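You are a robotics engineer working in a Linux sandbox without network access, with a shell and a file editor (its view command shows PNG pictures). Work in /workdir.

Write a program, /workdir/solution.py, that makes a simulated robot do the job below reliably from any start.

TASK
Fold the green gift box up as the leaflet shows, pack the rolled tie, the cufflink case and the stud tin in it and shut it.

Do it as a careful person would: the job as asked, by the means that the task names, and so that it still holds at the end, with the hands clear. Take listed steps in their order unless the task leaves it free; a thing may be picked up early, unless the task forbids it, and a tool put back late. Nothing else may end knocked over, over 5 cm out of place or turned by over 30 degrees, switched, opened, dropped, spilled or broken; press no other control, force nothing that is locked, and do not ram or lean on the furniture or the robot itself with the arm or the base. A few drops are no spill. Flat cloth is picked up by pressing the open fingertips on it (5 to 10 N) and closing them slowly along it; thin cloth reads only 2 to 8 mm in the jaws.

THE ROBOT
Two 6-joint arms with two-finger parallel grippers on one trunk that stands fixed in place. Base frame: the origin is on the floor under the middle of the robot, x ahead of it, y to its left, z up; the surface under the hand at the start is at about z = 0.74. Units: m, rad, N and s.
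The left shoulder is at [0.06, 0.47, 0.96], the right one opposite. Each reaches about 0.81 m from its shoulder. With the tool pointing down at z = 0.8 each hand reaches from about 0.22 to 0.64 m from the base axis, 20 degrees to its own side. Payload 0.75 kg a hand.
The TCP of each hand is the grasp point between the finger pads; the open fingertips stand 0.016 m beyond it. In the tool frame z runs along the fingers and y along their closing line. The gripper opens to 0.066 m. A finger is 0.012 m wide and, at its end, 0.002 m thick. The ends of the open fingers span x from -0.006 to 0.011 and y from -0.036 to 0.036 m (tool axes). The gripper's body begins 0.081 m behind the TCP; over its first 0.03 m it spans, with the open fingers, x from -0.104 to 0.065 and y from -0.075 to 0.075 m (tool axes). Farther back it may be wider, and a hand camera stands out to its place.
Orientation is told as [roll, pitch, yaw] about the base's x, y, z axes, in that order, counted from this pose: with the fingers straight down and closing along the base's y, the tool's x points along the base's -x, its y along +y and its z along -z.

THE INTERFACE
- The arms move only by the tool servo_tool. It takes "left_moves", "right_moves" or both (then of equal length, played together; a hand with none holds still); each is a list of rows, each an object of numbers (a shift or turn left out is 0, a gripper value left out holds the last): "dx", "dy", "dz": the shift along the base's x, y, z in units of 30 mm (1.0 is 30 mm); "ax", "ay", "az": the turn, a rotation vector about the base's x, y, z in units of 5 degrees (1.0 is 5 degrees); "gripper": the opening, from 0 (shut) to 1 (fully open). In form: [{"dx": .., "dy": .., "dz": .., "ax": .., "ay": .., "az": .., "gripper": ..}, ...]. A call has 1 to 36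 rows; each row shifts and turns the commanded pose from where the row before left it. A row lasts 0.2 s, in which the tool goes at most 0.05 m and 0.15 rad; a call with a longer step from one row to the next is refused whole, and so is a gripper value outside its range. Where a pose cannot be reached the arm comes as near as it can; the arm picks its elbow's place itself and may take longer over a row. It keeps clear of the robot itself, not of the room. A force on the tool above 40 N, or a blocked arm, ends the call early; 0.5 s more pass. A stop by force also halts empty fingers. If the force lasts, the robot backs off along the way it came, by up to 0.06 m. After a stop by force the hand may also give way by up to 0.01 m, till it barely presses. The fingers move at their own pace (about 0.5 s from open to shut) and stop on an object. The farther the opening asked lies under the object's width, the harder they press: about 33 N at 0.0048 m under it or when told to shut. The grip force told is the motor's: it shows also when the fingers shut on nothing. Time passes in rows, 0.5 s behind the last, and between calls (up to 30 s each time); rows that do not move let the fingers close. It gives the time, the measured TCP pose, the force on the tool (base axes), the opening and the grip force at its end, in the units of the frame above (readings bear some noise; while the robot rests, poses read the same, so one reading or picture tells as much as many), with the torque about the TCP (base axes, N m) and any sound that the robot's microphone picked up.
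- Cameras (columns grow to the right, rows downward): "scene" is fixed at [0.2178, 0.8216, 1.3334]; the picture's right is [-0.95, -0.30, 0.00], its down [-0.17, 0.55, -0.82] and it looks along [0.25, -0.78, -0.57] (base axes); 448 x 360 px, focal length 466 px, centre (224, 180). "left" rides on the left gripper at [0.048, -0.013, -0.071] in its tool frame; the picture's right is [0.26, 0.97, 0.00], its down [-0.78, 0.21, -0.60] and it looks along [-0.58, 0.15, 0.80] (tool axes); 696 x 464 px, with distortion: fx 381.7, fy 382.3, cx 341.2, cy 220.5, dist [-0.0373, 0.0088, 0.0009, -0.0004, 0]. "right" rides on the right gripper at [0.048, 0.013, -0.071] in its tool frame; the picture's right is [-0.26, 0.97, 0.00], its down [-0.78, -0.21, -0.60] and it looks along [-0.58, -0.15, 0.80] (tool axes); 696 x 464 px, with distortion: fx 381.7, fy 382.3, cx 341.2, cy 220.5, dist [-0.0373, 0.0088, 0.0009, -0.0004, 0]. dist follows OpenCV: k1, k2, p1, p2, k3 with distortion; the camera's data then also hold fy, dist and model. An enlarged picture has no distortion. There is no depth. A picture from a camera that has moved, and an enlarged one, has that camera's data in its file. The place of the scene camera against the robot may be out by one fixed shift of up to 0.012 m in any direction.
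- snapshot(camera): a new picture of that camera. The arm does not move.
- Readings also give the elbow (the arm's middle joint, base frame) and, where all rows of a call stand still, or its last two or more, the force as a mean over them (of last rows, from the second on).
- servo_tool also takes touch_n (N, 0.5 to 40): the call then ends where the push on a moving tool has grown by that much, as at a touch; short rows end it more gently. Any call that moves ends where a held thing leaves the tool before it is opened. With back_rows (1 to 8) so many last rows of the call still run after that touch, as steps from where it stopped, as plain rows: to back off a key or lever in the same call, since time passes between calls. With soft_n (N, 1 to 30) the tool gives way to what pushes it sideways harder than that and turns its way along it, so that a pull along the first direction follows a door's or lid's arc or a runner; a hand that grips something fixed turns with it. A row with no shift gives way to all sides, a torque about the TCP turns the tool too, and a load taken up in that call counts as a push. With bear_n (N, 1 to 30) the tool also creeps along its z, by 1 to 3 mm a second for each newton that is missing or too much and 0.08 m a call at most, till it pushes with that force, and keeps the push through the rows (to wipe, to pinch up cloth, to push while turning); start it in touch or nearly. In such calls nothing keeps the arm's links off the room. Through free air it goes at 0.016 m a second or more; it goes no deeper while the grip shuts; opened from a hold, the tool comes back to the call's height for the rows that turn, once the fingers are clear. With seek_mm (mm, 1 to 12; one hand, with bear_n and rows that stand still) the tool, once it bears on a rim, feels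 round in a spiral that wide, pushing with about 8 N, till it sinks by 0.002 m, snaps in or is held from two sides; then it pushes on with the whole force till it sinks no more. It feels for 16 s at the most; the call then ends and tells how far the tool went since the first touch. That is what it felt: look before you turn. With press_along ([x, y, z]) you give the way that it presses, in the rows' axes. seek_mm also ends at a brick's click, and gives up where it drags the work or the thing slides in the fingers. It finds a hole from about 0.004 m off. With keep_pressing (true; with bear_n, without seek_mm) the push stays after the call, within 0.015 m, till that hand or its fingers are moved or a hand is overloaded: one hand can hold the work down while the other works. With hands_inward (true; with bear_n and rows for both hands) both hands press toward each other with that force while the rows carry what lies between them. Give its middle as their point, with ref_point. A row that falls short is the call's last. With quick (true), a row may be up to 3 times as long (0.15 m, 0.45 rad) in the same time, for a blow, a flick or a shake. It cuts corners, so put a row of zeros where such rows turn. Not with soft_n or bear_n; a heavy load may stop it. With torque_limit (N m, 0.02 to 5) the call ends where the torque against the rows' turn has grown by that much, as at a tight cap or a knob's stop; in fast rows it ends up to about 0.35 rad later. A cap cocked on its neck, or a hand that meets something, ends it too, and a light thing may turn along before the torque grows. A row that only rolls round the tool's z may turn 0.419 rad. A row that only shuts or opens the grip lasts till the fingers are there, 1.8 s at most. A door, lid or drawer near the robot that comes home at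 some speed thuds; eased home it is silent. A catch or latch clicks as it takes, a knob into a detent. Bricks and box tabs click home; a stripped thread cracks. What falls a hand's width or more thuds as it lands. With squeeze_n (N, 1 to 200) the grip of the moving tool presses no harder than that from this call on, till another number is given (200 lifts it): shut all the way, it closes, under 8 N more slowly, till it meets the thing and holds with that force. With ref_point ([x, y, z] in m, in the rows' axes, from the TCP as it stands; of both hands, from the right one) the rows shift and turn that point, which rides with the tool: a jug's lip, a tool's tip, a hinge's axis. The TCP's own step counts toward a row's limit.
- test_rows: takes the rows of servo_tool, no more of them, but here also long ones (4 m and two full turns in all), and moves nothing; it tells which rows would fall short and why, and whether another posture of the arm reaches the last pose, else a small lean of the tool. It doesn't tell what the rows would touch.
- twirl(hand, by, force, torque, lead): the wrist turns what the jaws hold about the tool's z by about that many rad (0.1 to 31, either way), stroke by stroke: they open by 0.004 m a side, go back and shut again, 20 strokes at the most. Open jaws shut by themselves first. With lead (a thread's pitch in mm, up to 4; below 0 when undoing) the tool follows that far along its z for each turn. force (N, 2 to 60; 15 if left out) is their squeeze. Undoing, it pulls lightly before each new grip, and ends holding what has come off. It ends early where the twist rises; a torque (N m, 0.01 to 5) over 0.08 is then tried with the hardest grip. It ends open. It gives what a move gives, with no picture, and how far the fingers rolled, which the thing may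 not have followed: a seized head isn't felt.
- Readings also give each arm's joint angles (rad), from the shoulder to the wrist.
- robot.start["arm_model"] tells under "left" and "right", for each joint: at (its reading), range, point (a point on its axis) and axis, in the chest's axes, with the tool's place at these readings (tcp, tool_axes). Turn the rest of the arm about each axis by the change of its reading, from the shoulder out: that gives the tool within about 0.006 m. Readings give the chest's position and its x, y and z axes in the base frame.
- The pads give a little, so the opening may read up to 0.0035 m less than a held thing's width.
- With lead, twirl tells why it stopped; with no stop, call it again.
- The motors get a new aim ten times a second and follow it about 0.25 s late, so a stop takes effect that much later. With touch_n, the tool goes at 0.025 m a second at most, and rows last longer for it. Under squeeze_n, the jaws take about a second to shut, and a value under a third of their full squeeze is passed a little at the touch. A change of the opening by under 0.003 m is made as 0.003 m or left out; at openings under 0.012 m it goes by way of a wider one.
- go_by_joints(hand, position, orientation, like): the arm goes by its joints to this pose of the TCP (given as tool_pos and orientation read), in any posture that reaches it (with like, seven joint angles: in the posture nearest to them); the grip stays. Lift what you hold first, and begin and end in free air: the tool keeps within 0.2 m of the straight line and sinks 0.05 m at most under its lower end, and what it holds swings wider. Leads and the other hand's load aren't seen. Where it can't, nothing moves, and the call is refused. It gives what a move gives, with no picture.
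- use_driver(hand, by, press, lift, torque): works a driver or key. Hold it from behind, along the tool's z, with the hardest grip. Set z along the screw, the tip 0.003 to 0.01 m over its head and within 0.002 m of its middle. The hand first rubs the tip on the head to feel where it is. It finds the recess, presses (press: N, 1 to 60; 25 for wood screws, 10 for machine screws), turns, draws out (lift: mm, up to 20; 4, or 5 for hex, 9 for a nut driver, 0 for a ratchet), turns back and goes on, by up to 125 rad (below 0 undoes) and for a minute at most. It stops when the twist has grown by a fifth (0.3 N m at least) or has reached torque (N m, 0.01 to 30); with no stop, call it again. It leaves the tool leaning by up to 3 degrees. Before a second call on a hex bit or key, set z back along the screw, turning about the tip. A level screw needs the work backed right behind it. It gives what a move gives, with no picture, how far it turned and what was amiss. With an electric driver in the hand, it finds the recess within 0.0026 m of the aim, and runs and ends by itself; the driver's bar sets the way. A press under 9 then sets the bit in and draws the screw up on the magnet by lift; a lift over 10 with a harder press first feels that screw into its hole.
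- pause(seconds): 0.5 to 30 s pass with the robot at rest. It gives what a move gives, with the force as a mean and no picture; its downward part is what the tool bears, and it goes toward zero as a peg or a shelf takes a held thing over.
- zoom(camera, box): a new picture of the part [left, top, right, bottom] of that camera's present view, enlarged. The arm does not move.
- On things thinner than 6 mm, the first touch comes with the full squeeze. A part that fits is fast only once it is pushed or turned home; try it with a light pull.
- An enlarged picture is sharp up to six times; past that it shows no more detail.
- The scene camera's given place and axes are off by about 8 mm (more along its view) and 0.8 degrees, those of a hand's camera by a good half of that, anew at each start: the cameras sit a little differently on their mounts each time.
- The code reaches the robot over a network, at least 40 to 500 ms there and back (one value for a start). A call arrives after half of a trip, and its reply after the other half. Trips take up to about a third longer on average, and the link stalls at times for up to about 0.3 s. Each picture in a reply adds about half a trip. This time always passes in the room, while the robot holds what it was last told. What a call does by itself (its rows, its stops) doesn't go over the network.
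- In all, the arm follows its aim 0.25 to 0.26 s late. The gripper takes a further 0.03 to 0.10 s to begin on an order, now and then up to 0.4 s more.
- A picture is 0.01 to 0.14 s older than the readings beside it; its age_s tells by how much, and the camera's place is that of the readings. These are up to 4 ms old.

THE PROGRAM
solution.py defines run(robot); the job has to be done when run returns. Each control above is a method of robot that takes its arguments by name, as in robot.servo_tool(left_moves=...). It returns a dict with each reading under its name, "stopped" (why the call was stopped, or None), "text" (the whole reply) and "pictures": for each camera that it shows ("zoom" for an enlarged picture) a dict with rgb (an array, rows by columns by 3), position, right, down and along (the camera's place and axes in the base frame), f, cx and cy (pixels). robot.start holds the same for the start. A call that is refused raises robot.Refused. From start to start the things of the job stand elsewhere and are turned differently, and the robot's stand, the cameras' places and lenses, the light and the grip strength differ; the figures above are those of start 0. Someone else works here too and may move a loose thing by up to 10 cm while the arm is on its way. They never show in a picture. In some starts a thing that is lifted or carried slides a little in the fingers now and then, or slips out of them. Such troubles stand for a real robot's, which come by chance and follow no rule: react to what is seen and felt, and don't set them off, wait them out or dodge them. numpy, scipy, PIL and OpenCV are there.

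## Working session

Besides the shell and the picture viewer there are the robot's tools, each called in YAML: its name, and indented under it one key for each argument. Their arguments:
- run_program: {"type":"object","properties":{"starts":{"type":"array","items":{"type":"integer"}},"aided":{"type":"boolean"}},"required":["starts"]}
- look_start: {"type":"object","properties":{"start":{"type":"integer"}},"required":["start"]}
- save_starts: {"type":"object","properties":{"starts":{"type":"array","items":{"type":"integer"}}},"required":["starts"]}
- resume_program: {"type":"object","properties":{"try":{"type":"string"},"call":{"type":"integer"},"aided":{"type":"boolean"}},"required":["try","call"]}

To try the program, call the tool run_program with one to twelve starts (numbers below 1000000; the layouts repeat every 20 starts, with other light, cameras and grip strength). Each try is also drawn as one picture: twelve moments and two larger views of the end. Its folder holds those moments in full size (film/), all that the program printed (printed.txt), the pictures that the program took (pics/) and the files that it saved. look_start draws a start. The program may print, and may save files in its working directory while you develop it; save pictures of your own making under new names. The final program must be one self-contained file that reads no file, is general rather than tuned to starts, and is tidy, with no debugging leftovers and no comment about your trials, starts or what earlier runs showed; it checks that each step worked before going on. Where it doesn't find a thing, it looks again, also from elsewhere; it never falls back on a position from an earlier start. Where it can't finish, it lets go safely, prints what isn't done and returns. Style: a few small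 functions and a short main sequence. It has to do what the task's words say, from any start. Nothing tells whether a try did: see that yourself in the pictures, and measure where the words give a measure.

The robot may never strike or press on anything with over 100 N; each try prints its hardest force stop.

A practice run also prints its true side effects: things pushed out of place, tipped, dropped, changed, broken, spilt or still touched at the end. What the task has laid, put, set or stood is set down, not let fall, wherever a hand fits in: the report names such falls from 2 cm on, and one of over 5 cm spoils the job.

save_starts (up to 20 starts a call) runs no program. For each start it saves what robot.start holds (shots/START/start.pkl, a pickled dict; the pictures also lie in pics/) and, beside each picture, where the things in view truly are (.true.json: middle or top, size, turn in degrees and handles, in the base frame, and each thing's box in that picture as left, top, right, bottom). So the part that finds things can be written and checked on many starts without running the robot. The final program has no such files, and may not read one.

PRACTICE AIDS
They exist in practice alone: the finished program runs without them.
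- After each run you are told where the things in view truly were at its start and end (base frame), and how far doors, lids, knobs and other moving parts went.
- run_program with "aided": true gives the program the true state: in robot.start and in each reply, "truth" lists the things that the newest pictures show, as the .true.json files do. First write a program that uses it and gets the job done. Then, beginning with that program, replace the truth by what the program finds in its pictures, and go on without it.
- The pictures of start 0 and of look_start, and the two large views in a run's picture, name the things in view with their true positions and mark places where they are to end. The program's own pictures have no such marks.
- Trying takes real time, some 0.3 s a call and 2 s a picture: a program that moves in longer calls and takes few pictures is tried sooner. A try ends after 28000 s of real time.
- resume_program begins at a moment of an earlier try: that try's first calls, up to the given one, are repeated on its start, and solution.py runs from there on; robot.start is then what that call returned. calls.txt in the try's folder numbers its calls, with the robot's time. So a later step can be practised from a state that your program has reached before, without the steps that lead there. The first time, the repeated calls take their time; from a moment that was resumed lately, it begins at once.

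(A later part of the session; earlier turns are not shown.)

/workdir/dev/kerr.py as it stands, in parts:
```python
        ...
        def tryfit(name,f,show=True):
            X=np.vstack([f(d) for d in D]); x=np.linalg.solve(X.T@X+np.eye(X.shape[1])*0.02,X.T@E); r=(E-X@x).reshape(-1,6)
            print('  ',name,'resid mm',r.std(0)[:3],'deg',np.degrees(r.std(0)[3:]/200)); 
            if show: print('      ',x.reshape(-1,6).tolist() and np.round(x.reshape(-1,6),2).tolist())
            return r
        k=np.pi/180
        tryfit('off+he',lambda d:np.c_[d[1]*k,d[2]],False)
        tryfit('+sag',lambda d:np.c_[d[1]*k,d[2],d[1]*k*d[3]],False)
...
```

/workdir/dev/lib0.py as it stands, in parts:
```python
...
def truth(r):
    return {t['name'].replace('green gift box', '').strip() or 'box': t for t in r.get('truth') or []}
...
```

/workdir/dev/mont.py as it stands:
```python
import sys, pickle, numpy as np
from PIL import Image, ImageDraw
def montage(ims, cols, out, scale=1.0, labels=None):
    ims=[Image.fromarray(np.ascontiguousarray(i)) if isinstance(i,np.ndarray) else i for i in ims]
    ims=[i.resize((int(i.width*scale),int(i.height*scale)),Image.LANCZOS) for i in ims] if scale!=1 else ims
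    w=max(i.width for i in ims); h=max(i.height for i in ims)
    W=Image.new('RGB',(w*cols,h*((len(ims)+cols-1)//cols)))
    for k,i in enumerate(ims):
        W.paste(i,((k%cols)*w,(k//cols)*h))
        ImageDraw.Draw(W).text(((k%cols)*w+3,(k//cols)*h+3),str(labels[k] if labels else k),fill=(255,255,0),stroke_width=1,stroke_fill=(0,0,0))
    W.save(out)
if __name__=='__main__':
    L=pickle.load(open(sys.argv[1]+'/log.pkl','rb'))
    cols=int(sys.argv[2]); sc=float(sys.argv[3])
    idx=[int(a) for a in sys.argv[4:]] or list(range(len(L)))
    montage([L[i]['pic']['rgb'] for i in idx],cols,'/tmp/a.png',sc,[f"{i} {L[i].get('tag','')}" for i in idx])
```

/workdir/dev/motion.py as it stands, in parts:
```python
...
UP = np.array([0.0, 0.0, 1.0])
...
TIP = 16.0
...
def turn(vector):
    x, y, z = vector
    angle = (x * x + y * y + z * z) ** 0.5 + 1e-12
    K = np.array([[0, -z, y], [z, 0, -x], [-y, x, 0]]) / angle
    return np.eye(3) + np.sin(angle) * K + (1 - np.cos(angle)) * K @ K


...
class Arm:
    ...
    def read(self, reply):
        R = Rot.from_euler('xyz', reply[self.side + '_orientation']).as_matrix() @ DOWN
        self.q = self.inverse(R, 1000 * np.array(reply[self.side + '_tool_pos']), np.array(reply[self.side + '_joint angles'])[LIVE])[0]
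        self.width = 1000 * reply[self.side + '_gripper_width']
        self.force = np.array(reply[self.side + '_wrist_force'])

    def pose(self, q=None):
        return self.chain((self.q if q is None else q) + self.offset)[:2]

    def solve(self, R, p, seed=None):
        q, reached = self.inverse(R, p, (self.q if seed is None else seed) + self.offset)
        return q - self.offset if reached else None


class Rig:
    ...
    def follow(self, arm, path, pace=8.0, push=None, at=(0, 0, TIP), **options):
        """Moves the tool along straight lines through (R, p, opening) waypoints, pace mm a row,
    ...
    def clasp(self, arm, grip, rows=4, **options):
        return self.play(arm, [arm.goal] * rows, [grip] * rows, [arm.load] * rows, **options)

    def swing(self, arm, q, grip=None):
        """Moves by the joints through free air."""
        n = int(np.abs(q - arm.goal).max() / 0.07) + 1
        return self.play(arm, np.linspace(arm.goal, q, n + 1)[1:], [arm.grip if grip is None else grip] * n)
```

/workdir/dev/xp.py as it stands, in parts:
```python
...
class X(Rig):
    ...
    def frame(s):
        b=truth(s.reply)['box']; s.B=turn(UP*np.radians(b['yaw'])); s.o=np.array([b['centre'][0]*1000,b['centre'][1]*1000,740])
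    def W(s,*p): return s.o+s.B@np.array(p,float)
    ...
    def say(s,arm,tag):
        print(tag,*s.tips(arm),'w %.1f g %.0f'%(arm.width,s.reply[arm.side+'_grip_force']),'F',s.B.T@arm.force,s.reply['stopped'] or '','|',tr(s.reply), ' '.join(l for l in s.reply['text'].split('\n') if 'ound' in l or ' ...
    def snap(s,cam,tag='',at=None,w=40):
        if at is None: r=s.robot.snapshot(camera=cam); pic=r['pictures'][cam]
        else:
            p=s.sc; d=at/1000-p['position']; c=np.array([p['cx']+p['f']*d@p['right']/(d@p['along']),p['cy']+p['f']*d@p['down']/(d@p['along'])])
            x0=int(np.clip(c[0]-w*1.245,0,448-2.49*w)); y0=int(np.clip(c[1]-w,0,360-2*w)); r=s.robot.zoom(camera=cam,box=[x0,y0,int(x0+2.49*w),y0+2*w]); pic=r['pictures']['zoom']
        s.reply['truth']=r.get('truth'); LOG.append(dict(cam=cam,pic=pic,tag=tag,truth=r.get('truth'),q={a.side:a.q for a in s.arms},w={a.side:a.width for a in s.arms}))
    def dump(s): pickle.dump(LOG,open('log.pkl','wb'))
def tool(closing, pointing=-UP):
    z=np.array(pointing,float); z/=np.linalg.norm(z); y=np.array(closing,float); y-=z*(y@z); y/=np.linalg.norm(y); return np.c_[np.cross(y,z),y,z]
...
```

```bash
cd /workdir; cat runs/020_start18/out.txt
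```

```text
near [145.4 -55.3   3. ] [ 79.5 -55.8   6.3] w 66.0 g 0 F [ -8.3 -10.8   3.4]  | box [0.387, 0.006, 0.741] -13.0 tilt 0  
down [145.5 -56.5  -0. ] [ 79.8 -57.    2.9] w 65.8 g 0 F [ 8.6  8.7 32.8]  | box [0.387, 0.006, 0.741] -13.0 tilt 0  
squeezed [140.6 -57.    0.3] [ 81.5 -57.2   2.9] w 59.2 g 14 F [12.1 15.4 18.8]  | box [0.388, 0.005, 0.741] -13.0 tilt 0  
rolled 8 [139.5 -57.1  11.5] [ 81.4 -57.3   3.2] w 58.7 g 12 F [10.1 12.6 18.9]  | box [0.388, 0.005, 0.741] -13.0 tilt 0 RS=13.7 
rolled 13.5 [137.7 -57.   16.9] [ 81.3 -57.2   3.2] w 58.0 g 11 F [10.5 13.7 17.7]  | box [0.388, 0.005, 0.741] -13.0 tilt 0 RS=20.6 
opened [144.8 -58.6  18.6] [ 82.6 -58.7   3.3] w 64.0 g 0 F [ -6.3 -12.   25.9]  | box [0.387, 0.005, 0.742] -14.0 tilt 0 RS=6.9 
down [147.6 -59.1  -0.1] [ 82.5 -58.4   2.9] w 65.1 g 0 F [-12.1 -14.7  26.6]  | box [0.387, 0.005, 0.741] -14.0 tilt 0 RS=6.9 
squeezed [141.2 -59.2   0.3] [ 86.2 -58.7   3. ] w 55.0 g 12 F [ 2.5 -2.  17.5]  | box [0.389, 0.004, 0.742] -14.0 tilt 0 RS=7.1 
rolled 8 [139.9 -59.2  11.2] [ 86.1 -58.7   3.3] w 54.4 g 11 F [13.6 14.9 18.2]  | box [0.389, 0.005, 0.741] -14.0 tilt 0 RS=20.4 
rolled 12 [136.7 -59.8  14.5] [ 86.5 -59.5   3.3] w 51.4 g 11 F [11.1 11.8 18. ]  | box [0.387, 0.005, 0.741] -14.0 tilt 0 RS=20.2 
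rolled 14 [133.5 -60.8  15.3] [ 86.9 -60.5   3.3] w 48.1 g 11 F [ 9.1  7.5 17.8]  | box [0.385, 0.006, 0.742] -15.0 tilt 0 RS=17.0 
rolled 16 [132.8 -60.7  16.7] [ 86.8 -60.5   3.2] w 48.0 g 11 F [11.7 13.  17.1]  | box [0.385, 0.006, 0.742] -15.0 tilt 0 RS=19.0 
rolled 18 [131.5 -60.7  18.4] [ 87.  -60.5   3.5] w 46.9 g 4 F [ 5.4 10.3 16.7]  | box [0.385, 0.006, 0.742] -15.0 tilt 0 RS=16.8 
opened [146.6 -60.7  23.3] [ 86.9 -60.7   3.4] w 63.0 g 0 F [ -3.6 -11.5  25. ]  | box [0.384, 0.006, 0.742] -15.0 tilt 0 RS=7.4 
down [151.1 -61.2  -0.1] [ 86.6 -60.4   2.7] w 64.6 g 0 F [ -6.9 -13.7  25.4]  | box [0.384, 0.006, 0.742] -15.0 tilt 0 RS=7.4 
squeezed [136.1 -60.9   0.3] [ 88.7 -60.4   2.8] w 47.5 g 13 F [ 9.8  6.9 20.2]  | box [0.386, 0.006, 0.742] -14.0 tilt 0 RS=7.5 
rolled 8 [135.2 -60.9  10.6] [ 88.5 -60.5   3.4] w 47.3 g 12 F [14.  13.4 17.8]  | box [0.386, 0.006, 0.742] -14.0 tilt 0 RS=19.9 
rolled 12 [134.3 -61.1  13.5] [ 88.6 -60.6   3.2] w 46.9 g 11 F [13.9 13.7 17.2]  | box [0.385, 0.006, 0.741] -15.0 tilt 0 RS=23.8 
rolled 14 [133.7 -61.1  15.2] [ 88.3 -60.8   3.4] w 46.9 g 12 F [13.3 14.4 17.6]  | box [0.385, 0.006, 0.742] -15.0 tilt 0 RS=25.8 
rolled 16 [133.4 -61.   16.6] [ 88.5 -60.6   3.4] w 46.8 g 11 F [13.7 12.9 16.8]  | box [0.385, 0.006, 0.741] -15.0 tilt 0 RS=27.6 
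rolled 18 [132.6 -61.2  18.3] [ 88.4 -60.8   3.4] w 46.6 g 11 F [11.8 12.7 17.5]  | box [0.385, 0.006, 0.741] -15.0 tilt 0 RS=29.8 
rolled 21 [129.8 -61.7  20.3] [ 88.7 -61.4   4.1] w 44.2 g 13 F [11.9 12.4 17.2]  | box [0.384, 0.006, 0.742] -15.0 tilt 0 RS=30.2 
rolled 24 [129.  -61.6  22.3] [ 88.7 -61.4   4.2] w 44.2 g 12 F [13.  13.3 16.4]  | box [0.384, 0.006, 0.742] -15.0 tilt 0 RS=33.0 
opened [144.1 -61.4  28.9] [ 87.4 -61.5   3.3] w 62.2 g 0 F [ -1.4 -10.6  24.9]  | box [0.383, 0.006, 0.742] -15.0 tilt 0 RS=12.9 
down [152.1 -61.6  -0.1] [ 87.2 -61.2   2.7] w 65.0 g 0 F [ -9.6 -16.4  25.3]  | box [0.383, 0.006, 0.742] -15.0 tilt 0 RS=12.9 
squeezed [134.  -61.3   0.1] [ 89.6 -60.7   2.5] w 44.5 g 11 F [-1.7 -6.5 19. ]  | box [0.385, 0.006, 0.742] -15.0 tilt 0 RS=13.2 
rolled 8 [132.7 -61.6   9.9] [ 89.  -61.1   3.1] w 44.2 g 11 F [15.4 14.5 16.9]  | box [0.385, 0.006, 0.742] -15.0 tilt 0 RS=25.4 
rolled 16 [130.5 -62.   15.7] [ 88.5 -61.5   3.2] w 43.9 g 10 F [13.4 13.2 17.1]  | box [0.384, 0.006, 0.741] -15.0 tilt 0 RS=33.4 
rolled 24 [127.5 -62.1  21.5] [ 87.7 -61.6   3.5] w 43.7 g 12 F [11.4 12.3 17.6]  | box [0.383, 0.006, 0.742] -15.0 tilt 0 RS=41.4 
opened [145.  -62.5  28.7] [ 87.8 -62.6   2.8] w 62.8 g 0 F [ -3.4 -12.9  26. ]  | box [0.383, 0.006, 0.742] -15.0 tilt 0 RS=10.3 
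```

```bash
cd /workdir; python3 dev/mont.py runs/020_start18 2 0.9; ls runs/020_start18 runs/020_start18/film
```

```text
runs/020_start18:
calls.txt
film
film.png
log.pkl
out.txt
pics
printed.txt
solution.py

runs/020_start18/film:
00_0s.png
01_7s.png
02_13s.png
03_25s.png
04_31s.png
05_37s.png
06_49s.png
07_55s.png
08_63s.png
09_68s.png
10_74s.png
11_74s.png
```

View /tmp/a.png

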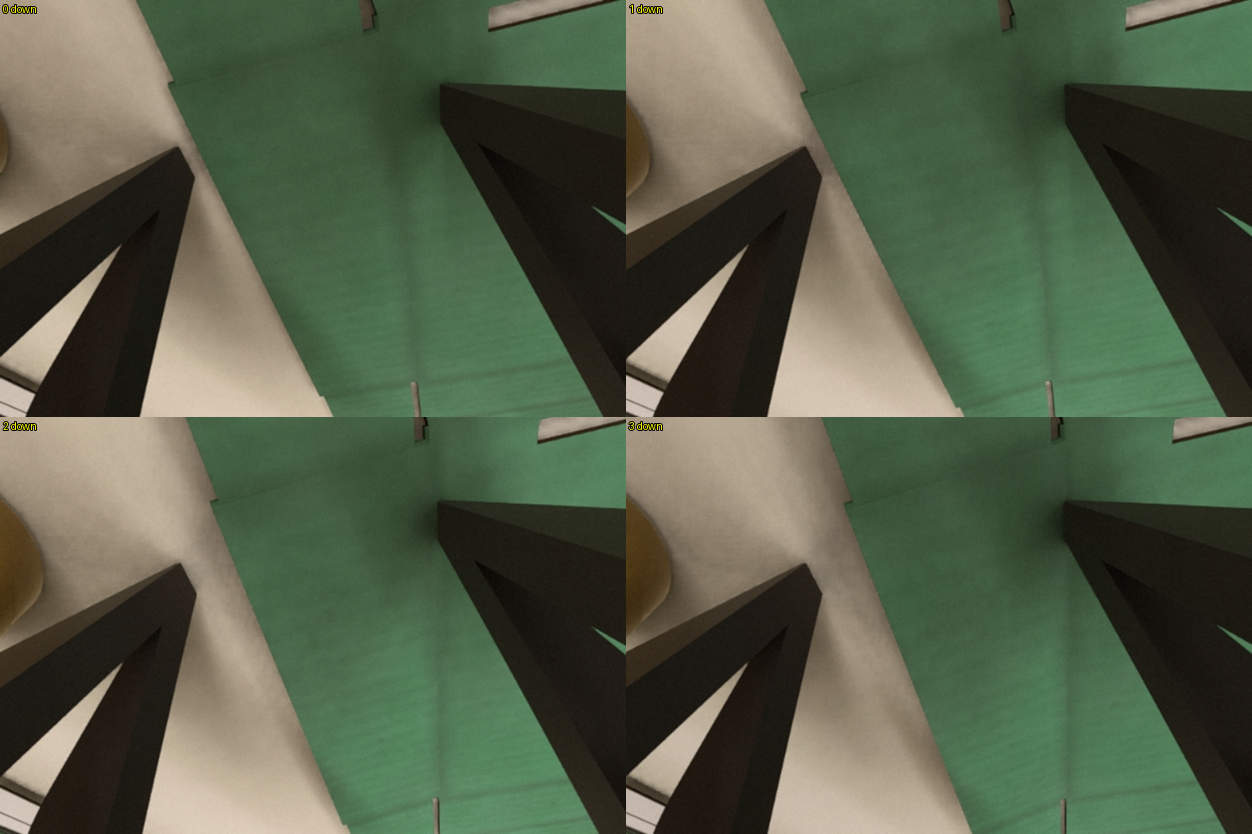

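View /workdir/runs/020_start18/film.png

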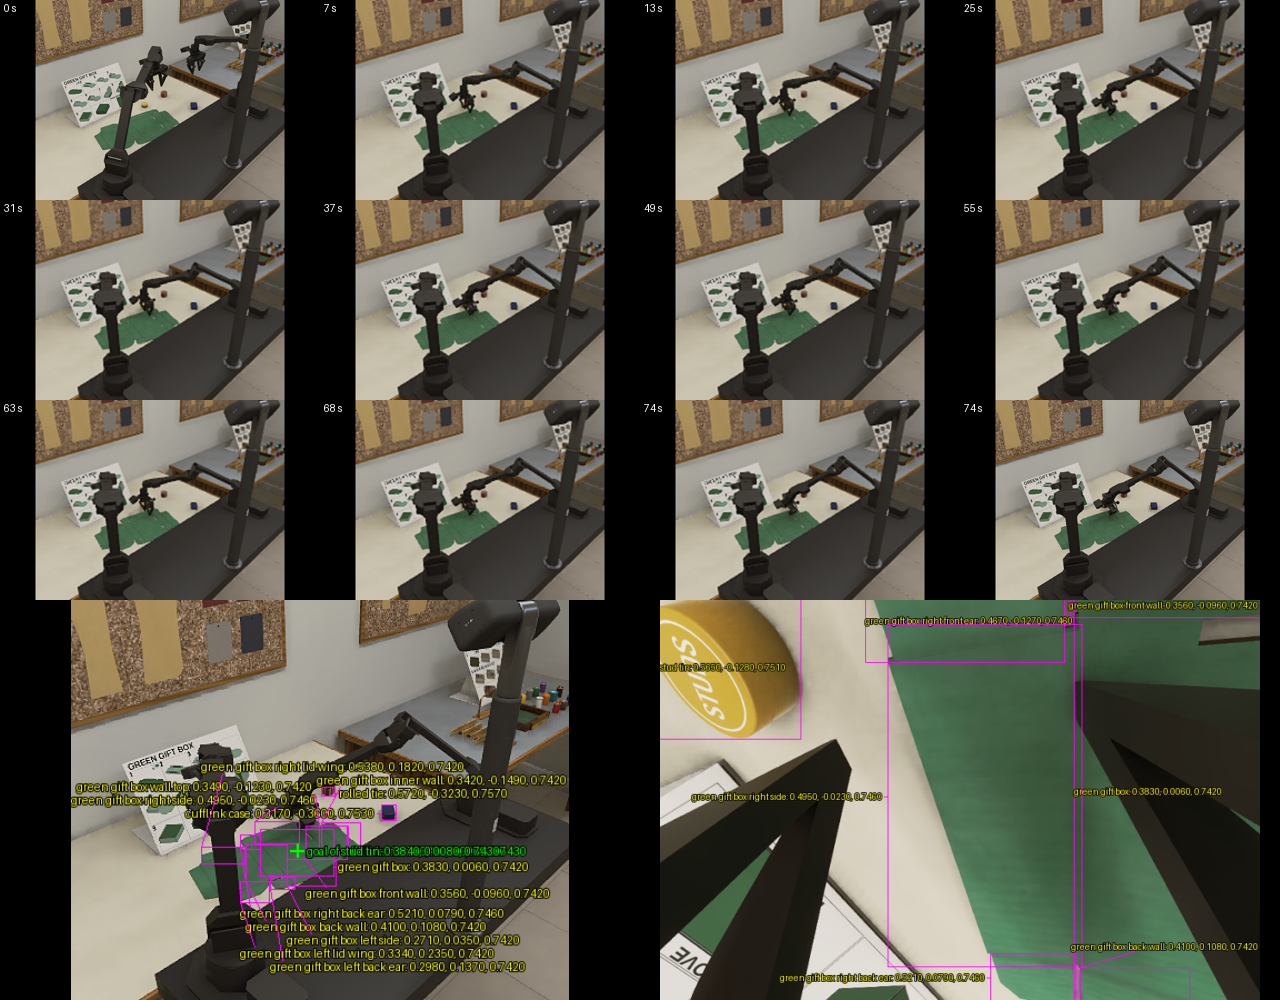

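```bash
cd /workdir; python3 dev/kerr.py >/dev/null; python3 - <<'E'
import re
s=open('dev/kerr.py').read()
s=s[:s.index("        tryfit('off+he'")]+"        tryfit('off+he',lambda d:np.c_[d[1]*k,d[2]],True)\n"
exec(s)
E
python3 - <<'E'
s=open('/workdir/dev/xp.py').read()
s=s.replace("        s.sc=","        if abs(robot.start['pictures']['scene']['f']-pickle.load(open('/workdir/shots/18/start.pkl','rb'))['pictures']['scene']['f'])>.01 and 'scene' in robot.start.get('pictures',{}): s.left.offset,s.right.offset=np.radians(np.load('/workdir/dev/off38.npy'))\n        s.sc=") if False else s
open('/workdir/dev/xp.py','w').write(s)
E
```

```text
011_start18 left fk err [0.62 0.64 0.68] raw rms [3.4  1.8  1.37 1.3  0.68 0.54] mean [ 1.84  1.96  1.5  -2.64  1.07  6.  ]
   off+he resid mm [0.3  0.4  0.31] deg [0.03 0.06 0.05]
       [[-0.09, -0.14, 0.04, 0.37, -0.31, 1.25], [2.32, 4.16, -1.14, 0.27, -1.01, -1.1]]
011_start18 right fk err [0.79 0.48 0.6 ] raw rms [3.65 3.67 4.16 0.91 1.04 1.36] mean [  3.3    6.07  -8.61  -5.79 -10.23  13.07]
   off+he resid mm [0.47 0.46 0.58] deg [0.06 0.15 0.09]
       [[1.18, 0.25, -0.16, -2.98, -0.33, -1.7], [-7.29, -1.02, 7.99, 1.71, 0.1, -0.47]]
011_start38 left fk err [0.71 0.48 0.71] raw rms [1.6  1.26 0.43 1.36 0.72 0.35] mean [ 1.81 -2.15 -5.06 -2.04  1.52  5.25]
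   off+he resid mm [0.26 0.3  0.31] deg [0.04 0.06 0.06]
       [[-0.02, -0.06, -0.08, 0.32, -0.27, 1.25], [-0.27, 1.95, 6.31, 0.84, 0.2, -0.78]]
011_start38 right fk err [0.76 0.54 0.71] raw rms [3.72 1.72 3.58 2.41 1.59 1.99] mean [-0.12  3.42 -9.68 -4.91 -7.97 11.64]
   off+he resid mm [0.76 0.55 0.48] deg [0.06 0.19 0.13]
       [[1.2, 0.21, -0.11, -2.99, -0.42, -1.28], [-0.95, -2.47, 7.94, -0.89, 2.38, 0.18]]
```

```bash
cd /workdir; cat > solution.py <<'E'
import sys; sys.path.insert(0,'/workdir/dev')
from xp import *
def run(robot):
    r=X(robot); a=r.right
    r.follow(r.left,[(r.left.pose()[0],np.array([330,300,1000.]),66)],pace=30)
    def P(phi,w,inner=-13,z=3,grip=None):
        Q=turn(axis*np.radians(phi)); R=Q@tool(-out); f=np.sign(R[:,1]@out)
        return R,H+out*inner+UP*z-R@[0,-f*w/2,TIP],w if grip is None else grip
    try:
        sq,N=12,22
        for phis in ((8,13.5,18,24),(8,14,20,26),(8,14,20,26),(8,16,24)):
            r.frame(); u,v,_=r.B.T; out=u; H=r.W(91.5,-50,0); axis=np.cross(out,UP); th=truth(r.reply)['right side']['now']
            r.swing(a,a.solve(*P(-3,66,z=60)[:2]),66)
            r.follow(a,[P(-3,66,z=6)]); r.say(a,'near')
            r.follow(a,[P(-3,66)],pace=3,push=-UP*N,at=(0,15,TIP)); r.snap('right','down'); r.say(a,'down')
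            r.follow(a,[P(-1 if th>5 else -3,12+48*np.cos(np.radians(th)),grip=0)],pace=8,push=-UP*N,at=(0,15,TIP),squeeze_n=sq); r.clasp(a,0); r.say(a,'squeezed')
            for phi in phis:
                r.follow(a,[P(phi,a.width,grip=0)],pace=4,push=-UP*N,at=(0,30,TIP)); r.say(a,f'rolled {phi}')
                if a.width<25: break
            r.follow(a,[P(phi,66)],pace=3,push=-UP*N,at=(0,30,TIP)); r.say(a,'opened')
            r.follow(a,[P(phi,66),P(0,66,z=60)],pace=8); r.snap('right'); r.say(a,'up')
            if truth(r.reply)['right side']['now']>70: break
    finally: r.dump()
E
```

```text
(no output)
```

run_program:
  starts: [18,38]
  aided: true

```text
start 18: the program crashed; ended at 3 s after 1 calls; force stops 0; side effects: none; picture: runs/021_start18/film.png
truly, at the start (base frame, m): green gift box middle [0.387, 0.006, 0.741], turned -13.0 degrees; rolled tie middle [0.572, -0.323, 0.757], turned 171.0 degrees; green gift box inside top [0.387, 0.007, 0.743], turned -13.0 degrees; cufflink case middle [0.317, -0.36, 0.753], turned 135.0 degrees; stud tin middle [0.565, -0.128, 0.751], turned -126.0 degrees; green gift box left side middle [0.274, 0.033, 0.741], turned to 0.0 degrees (shut 90.0, open 0.0); green gift box left front ear middle [0.25, -0.072, 0.741], turned to -0.0 degrees (shut 90.0, open 0.0); green gift box left back ear middle [0.299, 0.135, 0.741], turned to 0.0 degrees (shut 90.0, open 0.0); green gift box inner wall middle [0.35, -0.15, 0.741], turned to 0.0 degrees (shut 90.0, open 0.0); green gift box front wall middle [0.362, -0.097, 0.741], turned to -0.0 degrees (shut 90.0, open 0.0); green gift box back wall middle [0.411, 0.109, 0.741], turned to -0.0 degrees (shut 90.0, open 0.0); green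 gift box wall top middle [0.356, -0.124, 0.741], turned to -0.0 degrees (shut 90.0, open 0.0); green gift box right side middle [0.499, -0.021, 0.741], turned to 0.0 degrees (shut 90.0, open 0.0); green gift box left lid wing middle [0.333, 0.234, 0.741], turned to 0.0 degrees (shut 90.0, open 0.0); green gift box right front ear middle [0.474, -0.125, 0.741], turned to -0.0 degrees (shut 90.0, open 0.0); green gift box lid middle [0.434, 0.207, 0.741], turned to 0.0 degrees (shut 90.0, open 0.0)
truly, at the end (base frame, m): green gift box middle [0.387, 0.006, 0.741], turned -13.0 degrees; rolled tie middle [0.572, -0.323, 0.757], turned 171.0 degrees; green gift box inside top [0.387, 0.007, 0.743], turned -13.0 degrees; cufflink case middle [0.317, -0.36, 0.753], turned 135.0 degrees; stud tin middle [0.565, -0.128, 0.751], turned -126.0 degrees; green gift box left lid wing middle [0.333, 0.234, 0.741], turned to 0.0 degrees (shut 90.0, open 0.0); green gift box lid flap middle [0.457, 0.3, 0.741], turned to 0.0 degrees (shut 90.0, open 0.0); green gift box lid middle [0.434, 0.207, 0.741], turned to 0.0 degrees (shut 90.0, open 0.0); green gift box left back ear middle [0.299, 0.135, 0.741], turned to 0.0 degrees (shut 90.0, open 0.0); green gift box back wall middle [0.411, 0.109, 0.741], turned to -0.0 degrees (shut 90.0, open 0.0); green gift box inner wall middle [0.35, -0.15, 0.741], turned to 0.0 degrees (shut 90.0, open 0.0); green gift box right lid wing middle [0.538, 0.185, 0.741], turned to 0.0 degrees (shut 90.0, open 0.0); green gift box wall top middle [0.356, -0.124, 0.741], turned to -0.0 degrees (shut 90.0, open 0.0); green gift box front wall middle [0.362, -0.097, 0.741], turned to -0.0 degrees (shut 90.0, open 0.0); green gift box left side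 middle [0.274, 0.033, 0.741], turned to 0.0 degrees (shut 90.0, open 0.0); green gift box right front ear middle [0.474, -0.125, 0.741], turned to -0.0 degrees (shut 90.0, open 0.0)
truly, parts that move: green gift box left side turns from 90 (shut) to 0 (open) degrees: 0 at the start, 0 to 0 on the way, 0 at the end; green gift box left front ear turns from 90 (shut) to 0 (open) degrees: -0 at the start, -0 to -0 on the way, -0 at the end; green gift box left back ear turns from 90 (shut) to 0 (open) degrees: 0 at the start, 0 to 0 on the way, 0 at the end; green gift box inner wall turns from 90 (shut) to 0 (open) degrees: 0 at the start, 0 to 0 on the way, 0 at the end; green gift box front wall turns from 90 (shut) to 0 (open) degrees: -0 at the start, -0 to -0 on the way, -0 at the end; green gift box back wall turns from 90 (shut) to 0 (open) degrees: -0 at the start, -0 to -0 on the way, -0 at the end; green gift box wall top turns from 90 (shut) to 0 (open) degrees: -0 at the start, -0 to -0 on the way, -0 at the end; green gift box right side turns from 90 (shut) to 0 (open) degrees: 0 at the start, 0 to 0 on the way, 0 at the end
Traceback (most recent call last):
  File "solution.py", line 12, in run
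    r.frame(); u,v,_=r.B.T; out=u; H=r.W(91.5,-50,0); axis=np.cross(out,UP); th=truth(r.reply)['right side']['now']
                                                                                ~~~~~~~~~~~~~~^^^^^^^^^^^^^^
KeyError: 'right side'

start 38: the program crashed; ended at 3 s after 1 calls; force stops 0; side effects: none; picture: runs/021_start38/film.png
truly, at the start (base frame, m): green gift box middle [0.387, 0.006, 0.741], turned -13.0 degrees; rolled tie middle [0.572, -0.323, 0.757], turned 171.0 degrees; green gift box inside top [0.387, 0.007, 0.743], turned -13.0 degrees; cufflink case middle [0.317, -0.36, 0.753], turned 135.0 degrees; stud tin middle [0.565, -0.128, 0.751], turned -126.0 degrees; green gift box left side middle [0.274, 0.033, 0.741], turned to 0.0 degrees (shut 90.0, open 0.0); green gift box inner wall middle [0.35, -0.15, 0.741], turned to 0.0 degrees (shut 90.0, open 0.0); green gift box left front ear middle [0.25, -0.072, 0.741], turned to -0.0 degrees (shut 90.0, open 0.0); green gift box wall top middle [0.356, -0.124, 0.741], turned to -0.0 degrees (shut 90.0, open 0.0); green gift box front wall middle [0.362, -0.097, 0.741], turned to -0.0 degrees (shut 90.0, open 0.0); green gift box left back ear middle [0.299, 0.135, 0.741], turned to 0.0 degrees (shut 90.0, open 0.0); green gift box back wall middle [0.411, 0.109, 0.741], turned to -0.0 degrees (shut 90.0, open 0.0); green gift box right front ear middle [0.474, -0.125, 0.741], turned to -0.0 degrees (shut 90.0, open 0.0); green gift box right side middle [0.499, -0.021, 0.741], turned to 0.0 degrees (shut 90.0, open 0.0); green gift box left lid wing middle [0.333, 0.234, 0.741], turned to 0.0 degrees (shut 90.0, open 0.0); green gift box right back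 ear middle [0.523, 0.081, 0.741], turned to 0.0 degrees (shut 90.0, open 0.0)
truly, at the end (base frame, m): green gift box middle [0.387, 0.006, 0.741], turned -13.0 degrees; rolled tie middle [0.572, -0.323, 0.757], turned 171.0 degrees; green gift box inside top [0.387, 0.007, 0.743], turned -13.0 degrees; cufflink case middle [0.317, -0.36, 0.753], turned 135.0 degrees; stud tin middle [0.565, -0.128, 0.751], turned -126.0 degrees; green gift box left lid wing middle [0.333, 0.234, 0.741], turned to 0.0 degrees (shut 90.0, open 0.0); green gift box lid flap middle [0.457, 0.3, 0.741], turned to 0.0 degrees (shut 90.0, open 0.0); green gift box inner wall middle [0.35, -0.15, 0.741], turned to 0.0 degrees (shut 90.0, open 0.0); green gift box lid middle [0.434, 0.207, 0.741], turned to 0.0 degrees (shut 90.0, open 0.0); green gift box left back ear middle [0.299, 0.135, 0.741], turned to 0.0 degrees (shut 90.0, open 0.0); green gift box wall top middle [0.356, -0.124, 0.741], turned to -0.0 degrees (shut 90.0, open 0.0); green gift box front wall middle [0.362, -0.097, 0.741], turned to -0.0 degrees (shut 90.0, open 0.0); green gift box back wall middle [0.411, 0.109, 0.741], turned to -0.0 degrees (shut 90.0, open 0.0); green gift box right front ear middle [0.474, -0.125, 0.741], turned to -0.0 degrees (shut 90.0, open 0.0); green gift box right lid wing middle [0.538, 0.185, 0.741], turned to 0.0 degrees (shut 90.0, open 0.0); green gift box left front ear middle [0.25, -0.072, 0.741], turned to -0.0 degrees (shut 90.0, open 0.0)
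truly, parts that move: green gift box left side turns from 90 (shut) to 0 (open) degrees: 0 at the start, 0 to 0 on the way, 0 at the end; green gift box inner wall turns from 90 (shut) to 0 (open) degrees: 0 at the start, 0 to 0 on the way, 0 at the end; green gift box left front ear turns from 90 (shut) to 0 (open) degrees: -0 at the start, -0 to -0 on the way, -0 at the end; green gift box wall top turns from 90 (shut) to 0 (open) degrees: -0 at the start, -0 to -0 on the way, -0 at the end; green gift box front wall turns from 90 (shut) to 0 (open) degrees: -0 at the start, -0 to -0 on the way, -0 at the end; green gift box left back ear turns from 90 (shut) to 0 (open) degrees: 0 at the start, 0 to 0 on the way, 0 at the end; green gift box back wall turns from 90 (shut) to 0 (open) degrees: -0 at the start, -0 to -0 on the way, -0 at the end; green gift box right front ear turns from 90 (shut) to 0 (open) degrees: -0 at the start, -0 to -0 on the way, -0 at the end
Traceback (most recent call last):
  File "solution.py", line 12, in run
    r.frame(); u,v,_=r.B.T; out=u; H=r.W(91.5,-50,0); axis=np.cross(out,UP); th=truth(r.reply)['right side']['now']
                                                                                ~~~~~~~~~~~~~~^^^^^^^^^^^^^^
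KeyError: 'right side'
```

```bash
cd /workdir; cat runs/021_start18/out.txt; echo; cat runs/021_start38/out.txt
```

```text
(no output)
```

```bash
cd /workdir; ls; ls dev; cat solution.py
```

```text
dev
pics
runs
shots
solution.py
start0
__pycache__
bundle.py
card.py
e1.py
e2.py
e3.py
e4.py
e5.py
e6.py
geo1.py
kerr.py
kin.py
lay.py
lib0.py
mont.py
motion.py
pnp.py
pnp011.pkl
poses005.pkl
rect.py
rect2.py
stiff.py
top.py
trail.py
trail2.py
trail3.py
trail4.py
trail5.py
true_poses.npy
xp.py
import sys; sys.path.insert(0,'/workdir/dev')
from xp import *
def run(robot):
    r=X(robot); a=r.right
    r.follow(r.left,[(r.left.pose()[0],np.array([330,300,1000.]),66)],pace=30)
    def P(phi,w,inner=-13,z=3,grip=None):
        Q=turn(axis*np.radians(phi)); R=Q@tool(-out); f=np.sign(R[:,1]@out)
        return R,H+out*inner+UP*z-R@[0,-f*w/2,TIP],w if grip is None else grip
    try:
        sq,N=12,22
        for phis in ((8,13.5,18,24),(8,14,20,26),(8,14,20,26),(8,16,24)):
            r.frame(); u,v,_=r.B.T; out=u; H=r.W(91.5,-50,0); axis=np.cross(out,UP); th=truth(r.reply)['right side']['now']
            r.swing(a,a.solve(*P(-3,66,z=60)[:2]),66)
            r.follow(a,[P(-3,66,z=6)]); r.say(a,'near')
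            r.follow(a,[P(-3,66)],pace=3,push=-UP*N,at=(0,15,TIP)); r.snap('right','down'); r.say(a,'down')
            r.follow(a,[P(-1 if th>5 else -3,12+48*np.cos(np.radians(th)),grip=0)],pace=8,push=-UP*N,at=(0,15,TIP),squeeze_n=sq); r.clasp(a,0); r.say(a,'squeezed')
            for phi in phis:
                r.follow(a,[P(phi,a.width,grip=0)],pace=4,push=-UP*N,at=(0,30,TIP)); r.say(a,f'rolled {phi}')
                if a.width<25: break
            r.follow(a,[P(phi,66)],pace=3,push=-UP*N,at=(0,30,TIP)); r.say(a,'opened')
            r.follow(a,[P(phi,66),P(0,66,z=60)],pace=8); r.snap('right'); r.say(a,'up')
            if truth(r.reply)['right side']['now']>70: break
    finally: r.dump()
```

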